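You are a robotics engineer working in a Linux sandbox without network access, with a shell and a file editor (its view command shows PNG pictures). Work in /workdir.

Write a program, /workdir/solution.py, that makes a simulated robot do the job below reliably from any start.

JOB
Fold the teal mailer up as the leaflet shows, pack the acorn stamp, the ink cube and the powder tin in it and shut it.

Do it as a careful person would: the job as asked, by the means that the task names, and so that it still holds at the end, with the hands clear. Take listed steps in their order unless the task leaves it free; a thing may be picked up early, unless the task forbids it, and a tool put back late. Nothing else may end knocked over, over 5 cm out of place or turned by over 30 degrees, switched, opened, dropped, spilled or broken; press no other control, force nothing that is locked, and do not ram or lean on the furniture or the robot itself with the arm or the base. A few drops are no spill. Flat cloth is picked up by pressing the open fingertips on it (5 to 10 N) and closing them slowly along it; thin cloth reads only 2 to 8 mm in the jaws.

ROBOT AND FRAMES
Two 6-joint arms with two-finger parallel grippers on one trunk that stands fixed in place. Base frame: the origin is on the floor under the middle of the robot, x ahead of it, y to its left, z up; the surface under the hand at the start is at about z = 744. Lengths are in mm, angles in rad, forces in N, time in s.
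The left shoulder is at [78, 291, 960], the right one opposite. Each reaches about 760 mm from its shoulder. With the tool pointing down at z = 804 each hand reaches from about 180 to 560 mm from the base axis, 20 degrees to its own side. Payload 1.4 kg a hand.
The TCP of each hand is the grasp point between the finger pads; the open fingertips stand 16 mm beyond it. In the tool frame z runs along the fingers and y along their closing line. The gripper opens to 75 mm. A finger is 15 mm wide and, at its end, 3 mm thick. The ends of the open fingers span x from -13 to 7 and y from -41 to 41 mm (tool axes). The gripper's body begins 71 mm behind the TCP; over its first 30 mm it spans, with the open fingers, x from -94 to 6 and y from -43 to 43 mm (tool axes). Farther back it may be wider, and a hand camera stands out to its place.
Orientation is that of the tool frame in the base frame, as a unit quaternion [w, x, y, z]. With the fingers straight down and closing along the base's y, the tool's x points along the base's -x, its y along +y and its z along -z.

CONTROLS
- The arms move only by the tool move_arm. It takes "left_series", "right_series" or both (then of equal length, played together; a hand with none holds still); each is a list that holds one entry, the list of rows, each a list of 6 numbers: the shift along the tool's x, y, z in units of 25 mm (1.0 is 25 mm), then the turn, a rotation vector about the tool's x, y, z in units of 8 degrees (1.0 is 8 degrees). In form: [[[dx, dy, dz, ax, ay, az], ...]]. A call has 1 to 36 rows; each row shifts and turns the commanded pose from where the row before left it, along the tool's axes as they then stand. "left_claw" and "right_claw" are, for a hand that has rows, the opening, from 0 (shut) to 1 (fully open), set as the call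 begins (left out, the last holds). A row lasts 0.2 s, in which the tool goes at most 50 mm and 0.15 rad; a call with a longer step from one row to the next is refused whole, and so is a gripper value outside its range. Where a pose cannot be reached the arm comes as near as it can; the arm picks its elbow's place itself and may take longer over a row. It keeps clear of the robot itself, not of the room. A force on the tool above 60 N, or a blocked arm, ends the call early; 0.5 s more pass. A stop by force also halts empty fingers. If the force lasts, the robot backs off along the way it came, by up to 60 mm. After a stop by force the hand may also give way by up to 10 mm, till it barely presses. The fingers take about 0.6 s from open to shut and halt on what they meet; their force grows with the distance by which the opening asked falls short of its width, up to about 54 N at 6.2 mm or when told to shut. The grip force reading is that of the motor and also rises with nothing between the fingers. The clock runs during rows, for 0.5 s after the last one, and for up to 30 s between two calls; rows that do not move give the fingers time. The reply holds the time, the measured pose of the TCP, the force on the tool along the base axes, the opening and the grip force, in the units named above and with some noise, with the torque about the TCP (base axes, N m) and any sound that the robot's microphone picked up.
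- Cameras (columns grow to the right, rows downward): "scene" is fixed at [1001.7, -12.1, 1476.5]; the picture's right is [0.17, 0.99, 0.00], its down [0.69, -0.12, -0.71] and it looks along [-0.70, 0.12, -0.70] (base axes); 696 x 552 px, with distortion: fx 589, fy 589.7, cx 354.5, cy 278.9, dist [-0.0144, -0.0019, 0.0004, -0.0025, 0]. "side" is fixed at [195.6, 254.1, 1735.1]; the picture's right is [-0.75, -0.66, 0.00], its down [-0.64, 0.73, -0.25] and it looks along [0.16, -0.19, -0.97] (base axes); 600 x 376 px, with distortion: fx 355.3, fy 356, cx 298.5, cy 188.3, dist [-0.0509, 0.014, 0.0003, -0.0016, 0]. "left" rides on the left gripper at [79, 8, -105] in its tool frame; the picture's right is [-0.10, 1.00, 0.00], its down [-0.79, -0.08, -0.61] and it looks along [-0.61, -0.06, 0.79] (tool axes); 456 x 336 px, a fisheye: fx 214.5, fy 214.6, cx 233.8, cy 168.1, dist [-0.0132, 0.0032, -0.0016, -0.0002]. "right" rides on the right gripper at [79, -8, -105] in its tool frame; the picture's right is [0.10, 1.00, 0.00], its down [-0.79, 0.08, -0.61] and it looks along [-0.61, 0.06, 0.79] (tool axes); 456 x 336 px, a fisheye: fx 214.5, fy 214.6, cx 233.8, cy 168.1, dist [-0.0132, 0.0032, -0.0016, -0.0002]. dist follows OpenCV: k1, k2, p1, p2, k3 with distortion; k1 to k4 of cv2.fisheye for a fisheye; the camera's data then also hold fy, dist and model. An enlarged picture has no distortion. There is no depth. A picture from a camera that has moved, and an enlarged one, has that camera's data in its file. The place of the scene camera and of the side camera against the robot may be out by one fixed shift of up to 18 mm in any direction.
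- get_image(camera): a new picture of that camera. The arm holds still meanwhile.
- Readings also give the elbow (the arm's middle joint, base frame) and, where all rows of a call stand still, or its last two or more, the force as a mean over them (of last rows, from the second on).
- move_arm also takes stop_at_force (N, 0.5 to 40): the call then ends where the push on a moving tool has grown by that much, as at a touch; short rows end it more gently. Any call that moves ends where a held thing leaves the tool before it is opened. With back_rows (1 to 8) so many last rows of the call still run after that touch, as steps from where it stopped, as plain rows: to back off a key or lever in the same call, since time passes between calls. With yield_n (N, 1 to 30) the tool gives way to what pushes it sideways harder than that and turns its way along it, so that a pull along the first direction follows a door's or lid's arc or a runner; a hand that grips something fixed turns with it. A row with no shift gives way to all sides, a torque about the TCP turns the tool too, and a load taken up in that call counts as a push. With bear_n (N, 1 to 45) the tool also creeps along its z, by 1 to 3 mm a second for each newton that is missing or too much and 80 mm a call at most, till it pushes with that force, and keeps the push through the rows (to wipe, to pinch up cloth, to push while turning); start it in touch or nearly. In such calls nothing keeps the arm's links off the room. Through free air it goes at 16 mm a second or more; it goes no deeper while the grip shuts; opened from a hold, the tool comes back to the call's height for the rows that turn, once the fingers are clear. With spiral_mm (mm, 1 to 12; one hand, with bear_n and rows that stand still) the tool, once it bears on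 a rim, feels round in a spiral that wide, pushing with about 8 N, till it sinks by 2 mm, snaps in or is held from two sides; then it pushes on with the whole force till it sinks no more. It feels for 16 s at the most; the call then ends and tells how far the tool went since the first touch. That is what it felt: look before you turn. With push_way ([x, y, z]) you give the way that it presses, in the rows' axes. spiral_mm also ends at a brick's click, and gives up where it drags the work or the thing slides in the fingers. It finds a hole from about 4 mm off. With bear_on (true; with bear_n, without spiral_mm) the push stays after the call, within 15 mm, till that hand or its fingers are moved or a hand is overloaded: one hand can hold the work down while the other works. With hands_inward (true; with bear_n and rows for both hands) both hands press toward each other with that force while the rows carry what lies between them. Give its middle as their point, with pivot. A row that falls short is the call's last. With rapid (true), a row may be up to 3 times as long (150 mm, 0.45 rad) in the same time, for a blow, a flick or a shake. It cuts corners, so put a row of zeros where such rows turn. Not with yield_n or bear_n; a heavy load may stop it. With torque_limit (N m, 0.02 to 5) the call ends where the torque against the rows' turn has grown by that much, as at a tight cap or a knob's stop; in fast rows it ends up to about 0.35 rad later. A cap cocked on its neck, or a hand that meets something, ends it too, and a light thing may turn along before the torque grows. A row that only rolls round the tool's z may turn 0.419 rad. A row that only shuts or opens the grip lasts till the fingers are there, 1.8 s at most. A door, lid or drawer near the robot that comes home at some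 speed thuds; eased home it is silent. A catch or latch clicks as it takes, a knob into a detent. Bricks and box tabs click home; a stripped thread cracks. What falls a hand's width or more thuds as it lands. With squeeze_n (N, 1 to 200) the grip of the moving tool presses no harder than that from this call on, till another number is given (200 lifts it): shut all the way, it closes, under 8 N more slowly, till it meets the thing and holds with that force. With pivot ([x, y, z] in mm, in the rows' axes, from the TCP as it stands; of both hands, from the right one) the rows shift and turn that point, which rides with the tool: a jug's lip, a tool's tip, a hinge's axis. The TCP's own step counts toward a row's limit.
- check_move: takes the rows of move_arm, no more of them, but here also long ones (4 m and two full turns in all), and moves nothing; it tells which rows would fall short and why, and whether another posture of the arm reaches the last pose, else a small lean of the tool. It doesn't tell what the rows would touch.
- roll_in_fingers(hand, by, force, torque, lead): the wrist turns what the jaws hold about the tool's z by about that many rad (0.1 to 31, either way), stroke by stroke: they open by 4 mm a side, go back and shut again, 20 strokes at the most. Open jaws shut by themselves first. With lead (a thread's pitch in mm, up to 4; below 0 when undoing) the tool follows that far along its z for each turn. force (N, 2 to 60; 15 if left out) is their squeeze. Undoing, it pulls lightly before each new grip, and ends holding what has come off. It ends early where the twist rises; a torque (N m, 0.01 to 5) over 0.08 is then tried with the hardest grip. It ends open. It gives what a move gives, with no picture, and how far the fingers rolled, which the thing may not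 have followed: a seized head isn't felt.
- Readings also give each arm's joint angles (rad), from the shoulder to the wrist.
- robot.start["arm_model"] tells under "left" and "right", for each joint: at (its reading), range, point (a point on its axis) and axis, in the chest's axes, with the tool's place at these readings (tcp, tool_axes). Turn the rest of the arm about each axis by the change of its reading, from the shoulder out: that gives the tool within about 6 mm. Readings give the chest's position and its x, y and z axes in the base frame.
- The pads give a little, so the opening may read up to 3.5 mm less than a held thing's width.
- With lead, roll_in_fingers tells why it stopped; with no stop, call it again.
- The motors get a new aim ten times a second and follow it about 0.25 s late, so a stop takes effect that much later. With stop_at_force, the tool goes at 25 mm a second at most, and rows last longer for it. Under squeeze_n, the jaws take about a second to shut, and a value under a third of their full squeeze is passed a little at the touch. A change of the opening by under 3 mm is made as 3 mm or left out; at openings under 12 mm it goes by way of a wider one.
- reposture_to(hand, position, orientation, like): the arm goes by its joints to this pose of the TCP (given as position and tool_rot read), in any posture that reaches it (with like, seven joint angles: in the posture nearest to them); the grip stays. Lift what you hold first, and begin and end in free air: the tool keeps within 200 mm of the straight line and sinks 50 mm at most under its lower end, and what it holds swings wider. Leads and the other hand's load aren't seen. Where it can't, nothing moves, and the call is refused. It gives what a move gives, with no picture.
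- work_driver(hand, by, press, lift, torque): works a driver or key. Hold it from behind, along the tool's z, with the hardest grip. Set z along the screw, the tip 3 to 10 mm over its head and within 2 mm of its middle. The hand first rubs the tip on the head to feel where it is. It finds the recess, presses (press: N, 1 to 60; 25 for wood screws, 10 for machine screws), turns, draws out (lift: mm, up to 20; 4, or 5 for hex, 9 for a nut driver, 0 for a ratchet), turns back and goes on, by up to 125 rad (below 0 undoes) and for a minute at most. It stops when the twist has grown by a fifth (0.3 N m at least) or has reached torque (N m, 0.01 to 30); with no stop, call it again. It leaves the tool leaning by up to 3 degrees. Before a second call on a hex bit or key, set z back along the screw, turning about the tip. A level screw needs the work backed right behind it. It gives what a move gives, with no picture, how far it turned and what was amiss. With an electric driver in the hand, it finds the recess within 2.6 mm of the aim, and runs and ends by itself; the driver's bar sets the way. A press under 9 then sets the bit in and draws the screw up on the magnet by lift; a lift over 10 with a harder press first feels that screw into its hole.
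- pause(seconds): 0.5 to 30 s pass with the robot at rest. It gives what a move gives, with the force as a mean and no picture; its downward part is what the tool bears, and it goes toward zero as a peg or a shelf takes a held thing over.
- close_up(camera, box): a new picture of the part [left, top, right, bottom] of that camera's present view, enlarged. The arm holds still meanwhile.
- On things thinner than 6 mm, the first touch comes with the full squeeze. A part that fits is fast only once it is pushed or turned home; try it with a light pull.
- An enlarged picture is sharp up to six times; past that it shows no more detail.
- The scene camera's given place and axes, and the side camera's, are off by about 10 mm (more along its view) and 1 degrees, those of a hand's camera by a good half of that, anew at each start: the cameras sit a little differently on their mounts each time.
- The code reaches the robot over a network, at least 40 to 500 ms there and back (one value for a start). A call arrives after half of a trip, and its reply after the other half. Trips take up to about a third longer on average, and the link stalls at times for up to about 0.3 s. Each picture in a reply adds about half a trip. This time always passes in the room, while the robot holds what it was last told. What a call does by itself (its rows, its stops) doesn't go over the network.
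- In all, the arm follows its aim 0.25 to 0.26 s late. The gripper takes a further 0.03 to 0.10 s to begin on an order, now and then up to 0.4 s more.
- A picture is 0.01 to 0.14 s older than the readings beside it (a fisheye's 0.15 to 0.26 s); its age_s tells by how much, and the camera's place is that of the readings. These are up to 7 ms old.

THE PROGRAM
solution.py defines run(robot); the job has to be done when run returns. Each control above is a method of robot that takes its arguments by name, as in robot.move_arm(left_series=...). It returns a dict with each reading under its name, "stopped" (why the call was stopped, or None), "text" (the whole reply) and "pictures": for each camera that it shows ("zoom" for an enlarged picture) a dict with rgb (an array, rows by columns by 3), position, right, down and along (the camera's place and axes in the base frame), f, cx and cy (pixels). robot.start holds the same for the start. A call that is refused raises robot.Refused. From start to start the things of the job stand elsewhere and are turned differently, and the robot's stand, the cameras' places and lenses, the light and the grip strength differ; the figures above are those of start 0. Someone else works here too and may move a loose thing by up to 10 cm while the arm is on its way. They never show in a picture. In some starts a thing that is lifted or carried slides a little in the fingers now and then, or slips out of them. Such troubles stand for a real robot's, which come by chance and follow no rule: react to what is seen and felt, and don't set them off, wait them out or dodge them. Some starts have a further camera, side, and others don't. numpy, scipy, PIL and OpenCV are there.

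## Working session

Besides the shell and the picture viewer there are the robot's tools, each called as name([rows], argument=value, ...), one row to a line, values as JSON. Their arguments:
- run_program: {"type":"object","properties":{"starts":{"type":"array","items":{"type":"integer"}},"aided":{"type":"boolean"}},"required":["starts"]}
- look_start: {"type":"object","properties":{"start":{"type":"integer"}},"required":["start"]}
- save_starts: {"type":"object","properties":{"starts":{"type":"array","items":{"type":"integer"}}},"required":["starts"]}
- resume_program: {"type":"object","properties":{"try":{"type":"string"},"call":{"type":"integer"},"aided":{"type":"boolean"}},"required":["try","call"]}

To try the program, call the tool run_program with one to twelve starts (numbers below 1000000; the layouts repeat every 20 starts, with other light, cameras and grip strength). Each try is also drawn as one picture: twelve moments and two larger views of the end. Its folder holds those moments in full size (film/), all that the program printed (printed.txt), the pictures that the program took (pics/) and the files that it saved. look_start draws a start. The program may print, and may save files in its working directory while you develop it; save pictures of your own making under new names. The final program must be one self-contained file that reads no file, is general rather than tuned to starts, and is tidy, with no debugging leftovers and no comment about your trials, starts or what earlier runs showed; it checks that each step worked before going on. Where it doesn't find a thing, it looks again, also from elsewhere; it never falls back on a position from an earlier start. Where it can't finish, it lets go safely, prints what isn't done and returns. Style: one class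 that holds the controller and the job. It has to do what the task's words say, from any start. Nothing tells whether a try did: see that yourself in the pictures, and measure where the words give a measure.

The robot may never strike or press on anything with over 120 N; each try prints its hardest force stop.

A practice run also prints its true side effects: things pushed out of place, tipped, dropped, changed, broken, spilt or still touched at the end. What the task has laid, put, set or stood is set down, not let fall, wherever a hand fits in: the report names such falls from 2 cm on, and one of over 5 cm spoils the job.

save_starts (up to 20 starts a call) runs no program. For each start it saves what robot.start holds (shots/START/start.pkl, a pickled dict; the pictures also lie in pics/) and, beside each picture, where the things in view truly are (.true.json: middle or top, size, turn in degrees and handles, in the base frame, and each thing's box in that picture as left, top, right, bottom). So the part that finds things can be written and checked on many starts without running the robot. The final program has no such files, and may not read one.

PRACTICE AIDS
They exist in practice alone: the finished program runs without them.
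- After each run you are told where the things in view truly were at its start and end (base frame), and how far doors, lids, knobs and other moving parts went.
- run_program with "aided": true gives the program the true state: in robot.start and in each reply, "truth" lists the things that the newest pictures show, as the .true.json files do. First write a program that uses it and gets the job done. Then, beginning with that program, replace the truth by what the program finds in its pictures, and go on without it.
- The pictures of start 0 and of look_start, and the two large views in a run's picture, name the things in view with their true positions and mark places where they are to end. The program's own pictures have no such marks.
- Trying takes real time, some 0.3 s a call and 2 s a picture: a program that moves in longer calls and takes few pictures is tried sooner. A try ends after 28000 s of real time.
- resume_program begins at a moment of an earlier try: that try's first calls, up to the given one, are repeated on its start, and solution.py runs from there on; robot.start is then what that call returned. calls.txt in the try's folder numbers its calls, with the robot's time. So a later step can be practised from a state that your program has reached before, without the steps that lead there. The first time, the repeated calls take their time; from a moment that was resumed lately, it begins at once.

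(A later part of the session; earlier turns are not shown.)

```bash
cd /workdir && sed -n 1,560p dev/sol.py
```

```text
"""Folds the teal mailer, packs the three things in it and shuts it.

Places on the mailer are given in its own frame: origin in the middle of the floor, x to the right,
y toward the lid, z up. Lengths are in mm, forces in N and fold angles in degrees.
"""
import re
from collections import namedtuple
from contextlib import suppress
from functools import partial
from itertools import product

import cv2
import numpy as np
from scipy.optimize import least_squares
from scipy.spatial.transform import Rotation

LEFT, RIGHT = HANDS = ('left', 'right')
SIDE = {LEFT: -1, RIGHT: 1}
OTHER = {LEFT: RIGHT, RIGHT: LEFT}
X, Y, Z = np.eye(3)
ZERO = np.zeros(3)
JOINTS = [0, 1, 3, 4, 5, 6]
STIFFNESS = np.array([280, 280, 280, 14.5, 12, 8]) * 1e3    # of the joints, N mm per rad
TIP = 16 * Z
# Sections through a finger in the tool frame: z, least x, inner y, outer y.
FINGER = [(16, -7, 0, 2.5), (-11, -30, 0, 7), (-42, -60, 1, 20), (-70, -94, 1, 27)]
ROUNDING = np.array([.6, -.4, 2.4])    # the rounded fingertips lie so much beyond where their outline puts them
# Balls that make up forearm, wrist and hand: how many joints move each, its middle in its link's frame, its radius.
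BULK = np.array([(3, x, 0, 59 - .23 * x, 43) for x in (60, 110, 160, 210, 256)]
                + [(4, x, 0, -73, 33) for x in (0, 36, 72)]
                + [(6, -44, 0, z, 32) for z in (-95, -130, -165)] + [(6, 88, 0, -120, 18), (6, 45, 0, -122, 14)]
                + [(6, x, y, -72, 15) for x in (-8, -44, -80) for y in (-30, 30)])
# The estimate holds 18 errors for each arm (joints, tool, base), then the mailer's x, y, z and yaw.
ERRORS = {LEFT: slice(0, 18), RIGHT: slice(18, 36)}
PLACE = slice(36, 40)
CHART = np.arange(130, 860, 2.), np.arange(-300, 600, 2.)    # the x and y of the table that are mapped
# Where a fingertip can push the flat mailer: x, y, heading, how far off that it may go, and its run-up.
NOOKS = [(0, -106, 90, 55, 16)] + [(k * x, y, 90 + k * heading, *rest) for k in (-1, 1) for x, y, heading, *rest in (
    (70, -116, 0, 20, 10), (148, -61, 45, 65, 16), (148, 61, 135, 65, 16), (108, 118, 107, 75, 28))]

STAMP, CUBE, TIN = THINGS = 'acorn stamp', 'ink cube', 'powder tin'
BLOCKS = {STAMP: ((50, 38, 20), 17), CUBE: ((36, 36, 18), 11)}    # size, and how far down it is warm in colour

Thing = namedtuple('Thing', 'match foot angle sides')
Panel = namedtuple('Panel', 'parent hinge axis outline')
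Aim = namedtuple('Aim', 'point axes tip force')


def vec(*values):
    return np.array(values, float)


def unit(v):
    return v / (np.linalg.norm(v, axis=-1, keepdims=True) + 1e-12)


def sin(degrees):
    return np.sin(np.radians(degrees))


def cos(degrees):
    return np.cos(np.radians(degrees))


def compass(degrees):
    return vec(cos(degrees), sin(degrees), 0)


def rot(vector):
    return cv2.Rodrigues(np.asarray(vector, float))[0]


def rotvec(matrix):
    return Rotation.from_matrix(matrix).as_rotvec()


def cross(v):
    return np.array([[0, -v[2], v[1]], [v[2], 0, -v[0]], [-v[1], v[0], 0]])


def carry(offset):
    """Matrix that carries a small shift and turn over to a point at this offset."""
    matrix = np.eye(6)
    matrix[:3, 3:] = -cross(offset)
    return matrix


def facing(along, camera):
    """Tool axes with the fingers along one direction and the camera on the side of another."""
    z = unit(along)
    y = unit(cross(z) @ camera)
    return np.column_stack([cross(y) @ z, y, z])


def leaning(to_x, to_y, camera):
    """Tool axes with the fingers pointing down and by so many degrees toward x and y."""
    return facing(vec(sin(to_x) / cos(to_x), sin(to_y) / cos(to_y), -1), camera)


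def pad(axes, way, claw):
    """The end of the finger that comes last when the open gripper goes this way."""
    return TIP - 37.5 * claw * np.sign(axes[:, 1] @ way) * Y


def swung(way, angle):
    """For a panel whose hinge lies this way from its edge: the way to the hinge, and onward, at this angle."""
    return way * cos(angle) - Z * sin(angle), way * sin(angle) + Z * cos(angle)


def blank():
    """The mailer's panels as they lie flat, parents first, outlines anticlockwise."""
    def whole(half):
        return half + [(-x, y) for x, y in half[::-1]]

    panels = {
        'floor': Panel(None, 54 * Y, -X, whole([(95.7, -54), (95.7, 54)])),
        'front': Panel('floor', -54 * Y, -X,
                       whole([(4, -101), (9, -105), (11, -111.5), (92.4, -111.5), (92.4, -54)])),
        'back': Panel(None, 54 * Y, X, whole([(92.4, 54), (92.4, 112)])),
        'lid': Panel('back', 112 * Y, X, whole([(84.4, 112), (84.4, 217)])),
        'tuck': Panel('lid', 217 * Y, X, whole([(80.5, 217), (80.5, 248), (77.6, 259), (69.5, 267), (58.5, 270)])),
    }
    ear = [(92.4, 57.7), (143, 60), (143, 94), (118, 108), (92.4, 110)]
    for hand, k in SIDE.items():
        for name, parent, outline in (
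                ('wing', 'lid', [(84.4, 114), (100, 119), (120, 136), (134, 160), (134, 194), (84.4, 210)]),
                ('front ear', 'front', [(x, -y) for x, y in ear[::-1]]),
                ('back ear', 'back', ear),
                ('outer', 'floor', [(95.7, -55.5), (154, -55.5), (154, 55.5), (95.7, 55.5)]),
                ('top', hand + ' outer', [(154, -51), (160.6, -51), (160.6, 51), (154, 51)]),
                ('inner', hand + ' top', [(160.6, -51), (218, -48.5), (218, 48.5), (160.6, 51)])):
            panels[f'{hand} {name}'] = Panel(parent, k * outline[0][0] * X, -k * Y,
                                             [(k * x, y) for x, y in outline][::k])
    return panels


def rims():
    """Points along all panel edges: their panel's number, their place and the way out."""
    rows = []
    for number, panel in enumerate(PANELS.values()):
        corners = np.array(panel.outline, float)
        for start, edge in zip(corners, np.roll(corners, -1, 0) - corners):
            count, along = max(1, round(np.linalg.norm(edge) / 5)), unit(edge)
            rows += [(number, *(start + edge * (i + .5) / count), 0, along[1], -along[0], 0) for i in range(count)]
    rows = np.array(rows)
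    return rows[:, 0].astype(int), rows[:, 1:4], rows[:, 4:]


PANELS = blank()
NUMBER = {name: i for i, name in enumerate(PANELS)}
RIM_PANEL, RIM, RIM_OUT = rims()


def project(camera, points):
    """Pixels at which a camera sees points of the base frame."""
    points = points - camera['position']
    x, y, z = (points @ camera[axis] for axis in ('right', 'down', 'along'))
    d = camera.get('dist', np.zeros(5))
    if camera.get('model') == 'fisheye':
        r = np.hypot(x, y) + 1e-9
        t = np.minimum(np.arctan2(r, z), 1.7)
        scale = t * np.polyval([d[3], d[2], d[1], d[0], 1], t * t) / r
    else:
        z = np.maximum(z, 1)
        scale = np.polyval([d[1], d[0], 1], np.minimum((x * x + y * y) / (z * z), 1.5)) / z
    return np.stack([camera['f'] * x * scale + camera['cx'],
                     camera.get('fy', camera['f']) * y * scale + camera['cy']], -1)


def shifted(camera, motion):
    """The camera after a shift and a turn about its own place."""
    turn = rot(motion[3:6])
    return dict(camera, position=camera['position'] + motion[:3],
                **{axis: turn @ camera[axis] for axis in ('right', 'down', 'along')})


def sample(image, pixels):
    """Values of an image at a table of pixels; NaN outside it."""
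    return cv2.remap(image, pixels.astype('f4'), None, cv2.INTER_LINEAR, borderValue=(np.nan,) * 3)


def distance(mask):
    """How many pixels each pixel lies from the mask."""
    return cv2.distanceTransform((~mask).astype('u1'), cv2.DIST_L2, 5).clip(0, 1e4)


def grid(xs, ys, z):
    return np.stack(np.broadcast_arrays(xs[:, None], ys[None], float(z)), -1)


class Trouble(Exception):
    """A step didn't work."""


class Job:
    def __init__(self, robot):
        self.robot = robot
        self.readings = robot.start
        self.arms = {}
        for hand in HANDS:
            model, chest = robot.start['arm_model'][hand], robot.start['chest position']
            arm = {key: np.array(model[key], float)[JOINTS] for key in ('at', 'range', 'point', 'axis')}
            arm.update(point=arm['point'] + chest, axis=unit(arm['axis']), tcp=np.add(model['tcp'], chest),
                       axes=rot(rotvec(np.transpose(model['tool_axes']))))
            arm['range'] += [.03, -.03]
            arm['range'][2, 0] = .6
            self.arms[hand] = arm
        self.estimate = np.r_[np.zeros(36), 380, 170, 742, -np.pi / 2]
        spread = np.r_[np.radians([1, 1, 2, 3, 3, 3]), [3] * 3, [.015] * 3, [6] * 3, [.015] * 3]
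        self.doubt = np.diag(np.r_[spread, spread, 30, 30, 12, .1] ** 2)
        self.folds, self.play = np.zeros(len(PANELS)), np.zeros(len(PANELS))
        self.mount = {hand: np.zeros(6) for hand in HANDS}
        self.table_hue = {}
        self.labels = np.full((1200, 1200), 255, 'u1')
        for number, panel in enumerate(PANELS.values()):
            cv2.fillPoly(self.labels, [np.round(np.array(panel.outline) * 2 + 600).astype('i4')], number)
        self.command = {hand: self.read_pose(hand) for hand in HANDS}
        self.posture = {hand: self.joints(hand) for hand in HANDS}
        self.wound = dict(self.posture)
        self.aims = {hand: Aim(*self.read_pose(hand), ZERO, ZERO) for hand in HANDS}
        self.claw = {hand: 1. for hand in HANDS}
        self.adrift = set()
        self.clicks, self.margin = 0, 0
        self.room, self.plate = None, 158
        self.things, self.row, self.lengths = {}, list(THINGS), dict.fromkeys(THINGS, 46)

    # ---- Where the arms are

    def joints(self, hand):
        return np.array(self.readings[hand + '_joint angles'])[JOINTS]

    def gap(self, hand):
        return self.readings[hand + '_finger_gap']

    def load(self, hand):
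        return np.linalg.norm(self.readings[hand + '_force'])

    def read_pose(self, hand):
        return (np.array(self.readings[hand + '_position'], float),
                Rotation.from_quat(np.roll(self.readings[hand + '_tool_rot'], -1)).as_matrix())

    def links(self, hand, q):
        """A point on each joint's axis, these axes, the TCP and the tool's axes, as the motors would read them."""
        arm = self.arms[hand]
        turn, shift, points, axes = np.eye(3), ZERO, [], []
        for point, axis, angle in zip(arm['point'], arm['axis'], q - arm['at']):
            points.append(turn @ point + shift)
            axes.append(turn @ axis)
            turn = turn @ rot(axis * angle)
            shift = points[-1] - turn @ point
        return np.array(points), np.array(axes), turn @ arm['tcp'] + shift, turn @ arm['axes']

    def chain(self, hand, q):
        """TCP, tool axes and Jacobian at these joint angles."""
        points, axes, tcp, tool = self.links(hand, q)
        return tcp, tool, np.hstack([np.cross(axes, tcp - points), axes]).T

    def balls(self, hand, q):
        """The middles of an arm's balls, and how each joint moves them."""
        points, axes, tcp, tool = self.links(hand, q)
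        frames = {count: (points[count - 1], np.column_stack([x, axes[1], cross(x) @ axes[1]]))
                  for count, x in ((3, unit(points[3] - points[2])), (4, axes[4]))}
        frames[6] = tcp, tool
        middles = np.vstack([origin + BULK[BULK[:, 0] == count, 1:4] @ turn.T for count, (origin, turn) in frames.items()])
        return middles, np.cross(axes, middles[:, None] - points) * (np.arange(6) < BULK[:, :1])[..., None]

    def error_basis(self, hand, tcp, axes, jacobian):
        """How each of an arm's errors shifts and turns its tool."""
        return np.hstack([jacobian, np.kron(np.eye(2), axes), carry(tcp - self.arms[hand]['point'][0])])

    def corrected(self, hand, tcp, axes, jacobian):
        error = self.error_basis(hand, tcp, axes, jacobian) @ self.estimate[ERRORS[hand]]
        return tcp + error[:3], rot(error[3:]) @ axes

    def pose(self, hand):
        """Where the tool truly is."""
        return self.corrected(hand, *self.read_pose(hand), self.chain(hand, self.joints(hand))[2])

    def frame(self):
        place = self.estimate[PLACE]
        return place[:3].copy(), rot(place[3] * Z)

    def tip(self, hand):
        """Where the point of the tool that was last aimed has got to, in the mailer's frame."""
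        (tcp, axes), (origin, turn) = self.pose(hand), self.frame()
        return (tcp + axes @ self.aims[hand].tip - origin) @ turn

    def lag(self, hand, aim):
        """What is missing from there to an aim, in the base frame."""
        origin, turn = self.frame()
        return aim.point - origin - turn @ self.tip(hand)

    # ---- Moving

    def aim(self, point, axes, force=ZERO, tip=TIP):
        """An aim in the mailer's frame: the tool's point `tip` is at `point` and pushes with `force`."""
        origin, turn = self.frame()
        return Aim(origin + turn @ point, turn @ axes, tip, turn @ force)

    def solve(self, hand, aim):
        """The pose to command for an aim, so that the soft joints give its force.

        The point is met; the tool's lean gives way to the joints' ends, the other arm, the base plate and the table.
        """
        q, (low, high), margin = self.posture[hand], self.arms[hand]['range'].T, self.margin
        things = np.reshape([thing.foot for thing in self.things.values()], (-1, 3))
        others = np.vstack([self.balls(OTHER[hand], self.wound[OTHER[hand]])[0], self.arms[hand]['point'][1]])
        berths = np.r_[BULK[:, 4] + 26 + margin, 75 + margin, [42] * len(things), 35 + margin, 112]
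        for stride in np.geomspace(8, .003, 36).clip(0, .2):
            read = self.chain(hand, q)
            tcp, axes = self.corrected(hand, *read)
            jacobian = carry(axes @ aim.tip) @ read[2]
            twist = aim.force @ jacobian[:3] / STIFFNESS
            wound = q + twist / max(1, abs(twist).max() / .31)
            over = wound - np.clip(wound, low + .02 + margin / 200, high - .02 - margin / 200)
            middles, levers = self.balls(hand, wound)
            off_plate = np.maximum(middles - (140, 0, 850), 1) * (1, 0, 1)
            unwound = (middles + (q - wound) @ levers)[:, None]
            away = np.hstack([middles[:, None] - others, unwound - things, off_plate[:, None],
                              (unwound - self.frame()[0] + 100) * Z])
            short = BULK[:, 4:] + berths - np.linalg.norm(away, axis=2)
            near = np.nonzero(short > 0)
            rows = [jacobian[:3], 20 * jacobian[3:], 300 * np.diag(over != 0), 3 * np.eye(6),
                    np.einsum('nk,njk->nj', unit(away[near]), levers[near[0]])]
            misses = [aim.point - tcp - axes @ aim.tip, 20 * rotvec(aim.axes @ axes.T), -300 * over, np.zeros(6),
                      short[near]]
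            step = np.linalg.lstsq(np.vstack(rows), np.concatenate(misses), rcond=None)[0]
            q = q + step * min(1, stride / (abs(step).max() + 1e-9))
            if abs(step).max() < 1e-3:
                break
        self.posture[hand], self.wound[hand] = q, np.clip(wound, low, high)
        return self.links(hand, self.wound[hand])[2:]

    def route(self, hand, aims, step):
        """Aims in small steps on the way through these; the roll takes the way that the wrist allows."""
        def tilt_and_roll(aim):
            tilt = cross(-Z) @ aim.axes[:, 2]
            tilt = unit(tilt) * np.arctan2(np.linalg.norm(tilt), -aim.axes[2, 2])
            camera, home = rot(-tilt) @ aim.axes[:, 0], self.arms[hand]['point'][0] - aim.point
            easy = np.arctan2(-home[1], -home[0]) + np.pi
            return np.r_[tilt[:2], easy + (np.arctan2(camera[1], camera[0]) - easy + np.pi) % (2 * np.pi) - np.pi]

        steps = []
        for goal in aims:
            start = self.aims[hand]
            a, b = tilt_and_roll(start), tilt_and_roll(goal)
            length = np.linalg.norm(goal.point - start.point)
            count = 1 + int(max(length / step, np.linalg.norm(b - a) / .115))
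            for t in np.arange(1, count + 1) / count:
                turn = a + (b - a) * t
                between = Aim(*(u + (v - u) * t for u, v in zip(start, goal)))
                steps.append(between._replace(axes=rot([*turn[:2], 0]) @ rot(turn[2] * Z) @ np.diag([1., -1, -1])))
            self.aims[hand] = goal
        return steps

    def spread_out(self, goals, step):
        """Puts poses between these, so that no row is too long. Gives each with the number of the goal it leads to."""
        poses, last = [], self.command
        for number, goal in enumerate(goals):
            ways = {hand: (p - last[hand][0], rotvec(r @ last[hand][1].T)) for hand, (p, r) in goal.items()}
            count = 1 + int(max(max(np.linalg.norm(shift) / (1.4 * step), np.linalg.norm(turn) / .14)
                                for shift, turn in ways.values()))
            for t in np.arange(1, count + 1) / count:
                poses.append((number, {hand: (last[hand][0] + shift * t, rot(turn * t) @ last[hand][1])
                                       for hand, (shift, turn) in ways.items()}))
            last = goal
        return poses

    def take_in(self, reply):
        self.readings = reply
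        self.clicks += ''.join(re.findall('heard:.*', reply['text'])).count('click')

    def send(self, poses, options):
        arguments = dict(options)
        for hand in poses[0]:
            rows = []
            for pose in poses:
                (p, r), (p1, r1) = self.command[hand], pose[hand]
                rows.append(np.r_[(p1 - p) @ r / 25, np.degrees(rotvec(r.T @ r1)) / 8].tolist())
                self.command[hand] = pose[hand]
            arguments.update({hand + '_series': [rows], hand + '_claw': float(self.claw[hand])})
        try:
            self.take_in(self.robot.move_arm(**arguments))
        except self.robot.Refused as refusal:
            return f'refused: {refusal}'
        return self.readings['stopped'] or ''.join(re.findall(r'\w+ hand out of reach.*', self.readings['text']))

    def anchor(self, hand):
        """Commands a hand to where it is, since rows count from a command that a stop leaves unknown."""
        self.command[hand], self.posture[hand] = self.read_pose(hand), self.joints(hand)
        position, orientation, like = (list(self.readings[hand + key]) for key in ('_position', '_tool_rot', '_joint angles'))
        self.adrift.add(hand)
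        with suppress(self.robot.Refused):
            self.take_in(self.robot.reposture_to(hand=hand, position=position, orientation=orientation, like=like))
            self.adrift.remove(hand)

    def move(self, aims, step=30, claws=None, **options):
        """Takes each hand of `aims` through its list, at about `step` mm a row.

        Where an arm falls short, it goes on with wider margins. Where card leaves the fingers, or a jolt goes
        through the hand that holds the mailer down, it just goes on.
        """
        self.claw.update(claws or {})
        for hand in self.adrift & set(aims):
            if not self.aims[hand].force.any():
                self.anchor(hand)
        routes = {hand: self.route(hand, aims[hand], step) for hand in aims}
        rest, kept, self.margin = range(max(map(len, routes.values()))), {}, max(0, self.margin - 2)
        for number in range(8):
            todo = self.spread_out([kept | {hand: self.solve(hand, route[min(i, len(route) - 1)])
                                            for hand, route in routes.items()} for i in rest], step)
            while todo and not (stop := self.send([pose for _, pose in todo[:36]], options)):
                del todo[:36]
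            if not todo:
                return
            rest = rest[todo[min(int(re.search(r'[1-9]\d*|$', stop).group() or 1), len(todo)) - 1][0]:]
            if self.readings['stopped']:
                kept, options = dict(self.command), {}
            for hand in HANDS if self.readings['stopped'] else aims:
                self.anchor(hand)
            self.margin = min(22, self.margin + 5 * ('out of reach' in stop))
            jolt = number == 0 and any(f'({hand} hand): the force' in stop for hand in HANDS if hand not in aims)
            if not (jolt or re.search('held thing|out of reach', stop)):
                break
        raise Trouble(stop)

    def go(self, hand, *aims, step=30, claw=None, **options):
        self.move({hand: aims}, step, None if claw is None else {hand: claw}, **options)

    def to(self, hand, axes, *points, tip=TIP, **options):
        self.go(hand, *[self.aim(point, axes, tip=tip) for point in points], **options)

    def shift(self, hand, *shifts, **options):
        """Stops pushing and goes to these offsets from the last aim."""
        aim, turn = self.aims[hand], self.frame()[1]
        self.go(hand, *[aim._replace(point=aim.point + turn @ shift, force=ZERO) for shift in shifts], **options)

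    def grip(self, hand, claw, **options):
        self.go(hand, *[self.aims[hand]] * 3, claw=claw, **options)

    def park(self, *hands):
        self.move({hand: [Aim(vec(300, 50 - 350 * SIDE[hand], 934), leaning(0, 0, -X), TIP, ZERO)] for hand in hands})

    # ---- Seeing the mailer

    def picture(self, hand, box=None):
        """A new picture of a hand's camera, whose place is corrected for its mount and for the arm's errors."""
        if box is None:
            camera = self.robot.get_image(camera=hand)['pictures'][hand]
        else:
            camera = self.robot.close_up(camera=hand, box=box)['pictures']['zoom']
        (read, read_axes), (tcp, axes) = self.read_pose(hand), self.pose(hand)
        camera = shifted(dict(camera, name=hand), np.kron(np.eye(2), read_axes) @ self.mount[hand])
        place = tcp + axes @ read_axes.T @ (camera['position'] - read)
        return shifted(camera, np.r_[place - camera['position'], rotvec(axes @ read_axes.T)])

    def finger_hull(self, camera, hand, side, sections):
        tcp, axes = self.pose(hand)
        corners = [(x, side * (y + self.gap(hand) / 2), z) for z, least, *ys in sections for x in (least, 6.7) for y in ys]
        return cv2.convexHull(np.round(16 * project(camera, tcp + corners @ axes.T)).astype('i4'))

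    def find_mount(self, hand):
        """Finds how the hand's camera sits on its mount from where it sees the open fingertips."""
        camera = self.picture(hand, [140, 95, 325, 235])
        tcp, axes = self.pose(hand)
        light = np.log(camera['rgb'][..., 1:].astype('f4').sum(2) + 20)
        tips = tcp + [(6.7, side * (self.gap(hand) / 2 + 1), 16) for side in (-1, 1)] @ axes.T
        seen = project(camera, tips)
        for side, pixel in zip((-1, 1), seen):
            shape = np.zeros(light.shape, 'u1')
            cv2.fillConvexPoly(shape, self.finger_hull(camera, hand, side, FINGER[:2]), 255, cv2.LINE_AA, 4)
            shape = shape.astype('f4')
            u, v = np.round(pixel).astype(int)
            pattern = cv2.getRectSubPix(cv2.GaussianBlur(shape, (0, 0), 2.5) - shape, (61, 61), (int(u), int(v)))
            match = cv2.getRectSubPix(cv2.filter2D(light, -1, pattern - pattern.mean()), (151, 151), (int(u), int(v)))
            match = cv2.resize(match, None, fx=4, fy=4, interpolation=cv2.INTER_CUBIC)
            pixel += (np.array(cv2.minMaxLoc(match)[3]) + .5) / 4 - 75.5
        to_base = np.kron(np.eye(2), axes)
        spread = vec(8, 8, 8, .01, .01, .01)
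        self.mount[hand] += spread * least_squares(
            lambda e: np.r_[2 * (project(shifted(camera, to_base @ (e * spread)), tips) - seen).ravel(), e],
            np.zeros(6)).x - np.r_[ROUNDING, ZERO]

    def develop(self, camera):
        """Adds how teal each pixel is, in all (`teal`) and for its brightness (`share`); NaN on the hands."""
        rgb = cv2.GaussianBlur(camera['rgb'].astype('f4'), (0, 0), .8)
        hidden = np.zeros(rgb.shape[:2], 'u1')
        for hand in HANDS:
            for side in (-1, 1):
                body = [(z, -94, -self.gap(hand) / 2, 44 - self.gap(hand) / 2) for z in (-70, -200)]
                for sections in (FINGER[:2], FINGER[1:3], FINGER[2:], body):
                    cv2.fillConvexPoly(hidden, self.finger_hull(camera, hand, side, sections), 1, shift=4)
        other = OTHER[camera['name']]
        for middle, radius in zip(self.balls(other, self.joints(other))[0], BULK[:, 4]):
            size = camera['f'] * (radius + 5) / np.linalg.norm(middle - camera['position'])
            cv2.circle(hidden, project(camera, middle).astype(int).tolist(), int(size), 1, -1)
        if camera.get('model') == 'fisheye':
            rows, columns = np.indices(hidden.shape)
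            hidden[np.hypot(columns - camera['cx'], rows - camera['cy']) > 1.04 * camera['f']] = 1
        rgb[cv2.dilate(hidden, np.ones((5, 5), 'u1')) > 0] = np.nan
        red, rest = rgb[..., 0] + 1, rgb[..., 1:].mean(2) + 1
        if camera['name'] not in self.table_hue:
            origin = self.frame()[0]
            span = np.arange(-200, 201, 8)
            colours = sample(rgb, project(camera, grid(origin[0] + 50 + .7 * span, origin[1] + 1.4 * span, origin[2]))) + 1
            hues = colours[..., 0] / colours[..., 1:].mean(2)
            colours = colours[hues > np.nanpercentile(hues, 8) + .25]
            self.table_hue[camera['name']] = np.median(colours / colours[:, :1], 0)
        hue = self.table_hue[camera['name']]
        teal = rest - red * hue[1:].mean()
        return dict(camera, smooth=rgb / hue, teal=teal, share=np.clip(teal / (rest + 4) / .22 - 1, -1, 1))

    def panel_frames(self, folds):
        """Turn and shift that take each flat panel to its place in the base frame."""
        origin, turn = self.frame()
        turns, shifts = {None: turn}, {None: origin}
        for (name, panel), angle in zip(PANELS.items(), np.radians(folds)):
            turns[name] = turns[panel.parent] @ rot(panel.axis * angle)
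            shifts[name] = shifts[panel.parent] + (turns[panel.parent] - turns[name]) @ panel.hinge
        return np.array([turns[name] for name in PANELS]), np.array([shifts[name] for name in PANELS])

    def depth(self, frames, eye, points):
        """How far beyond each point the ray to it first meets the mailer."""
        reach = np.full(len(points), np.inf)
        for number, (turn, shift) in enumerate(zip(*frames)):
            start, rays = (eye - shift) @ turn, unit(points - eye) @ turn
            length = (np.copysign(1.5, start[2]) - start[2]) / (rays[:, 2] + 1e-9)
            u, v = np.clip(2 * (start[:2] + rays[:, :2] * length[:, None]) + 600.5, 0, 1199).astype(int).T
            reach = np.where((self.labels[v, u] == number) & (length > 0), np.minimum(reach, length), reach)
        return reach - np.linalg.norm(points - eye, axis=1)

    def edges(self, camera, folds):
        """The rim points in view: numbers, flat and true places, ways out, and which border on the table."""
        frames, eye = self.panel_frames(folds), camera['position']
        turns, shifts = frames[0][RIM_PANEL], frames[1][RIM_PANEL]
        flat = RIM + 1.5 * Z * np.sign(((eye - shifts) * turns[..., 2]).sum(1))[:, None]
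        points, out = np.einsum('nij,nj->ni', turns, flat) + shifts, np.einsum('nij,nj->ni', turns, RIM_OUT)
        slant = abs((unit(points - eye) * turns[..., 2]).sum(1))
        beyond = self.depth(frames, eye, points + 6 * out)
        keep = np.flatnonzero((self.depth(frames, eye, points - out) > -3) & (beyond > 5) & (slant > .17))
        return keep, flat[keep], points[keep], out[keep], np.isinf(beyond[keep])

    def seek(self, camera, reach, turn):
        """Moves the mailer's place to where its outline best matches the picture, within these bounds."""
        _, _, points, out, outer = self.edges(camera, self.folds)
        origin = self.frame()[0]
        points, out = points[outer][::3] - origin, out[outer][::3]
        steps = np.linspace(-reach, reach, 2 * int(reach // 14) + 5)
        shifts = grid(steps, steps, 0).reshape(-1, 1, 3)
        best = (-np.inf, ZERO, 0)
        for yaw in np.radians(np.linspace(-turn, turn, 2 * int(turn // 5) + 3)):
            inside, outside = (sample(camera['share'], project(camera, origin + shifts + (points + d * out) @ rot(yaw * Z).T))
                               for d in (-10, 10))
            score = np.nansum(inside - outside, 1)
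            best = max(best, (score.max(), shifts[score.argmax(), 0], yaw), key=lambda entry: entry[0])
        self.estimate[PLACE] += [*best[1], best[2]]

    def silhouette(self, camera, folds):
        turns, shifts = (part[RIM_PANEL] for part in self.panel_frames(folds))
        pixels = np.round(16 * project(camera, np.einsum('nij,nj->ni', turns, RIM) + shifts)).astype('i4')
```

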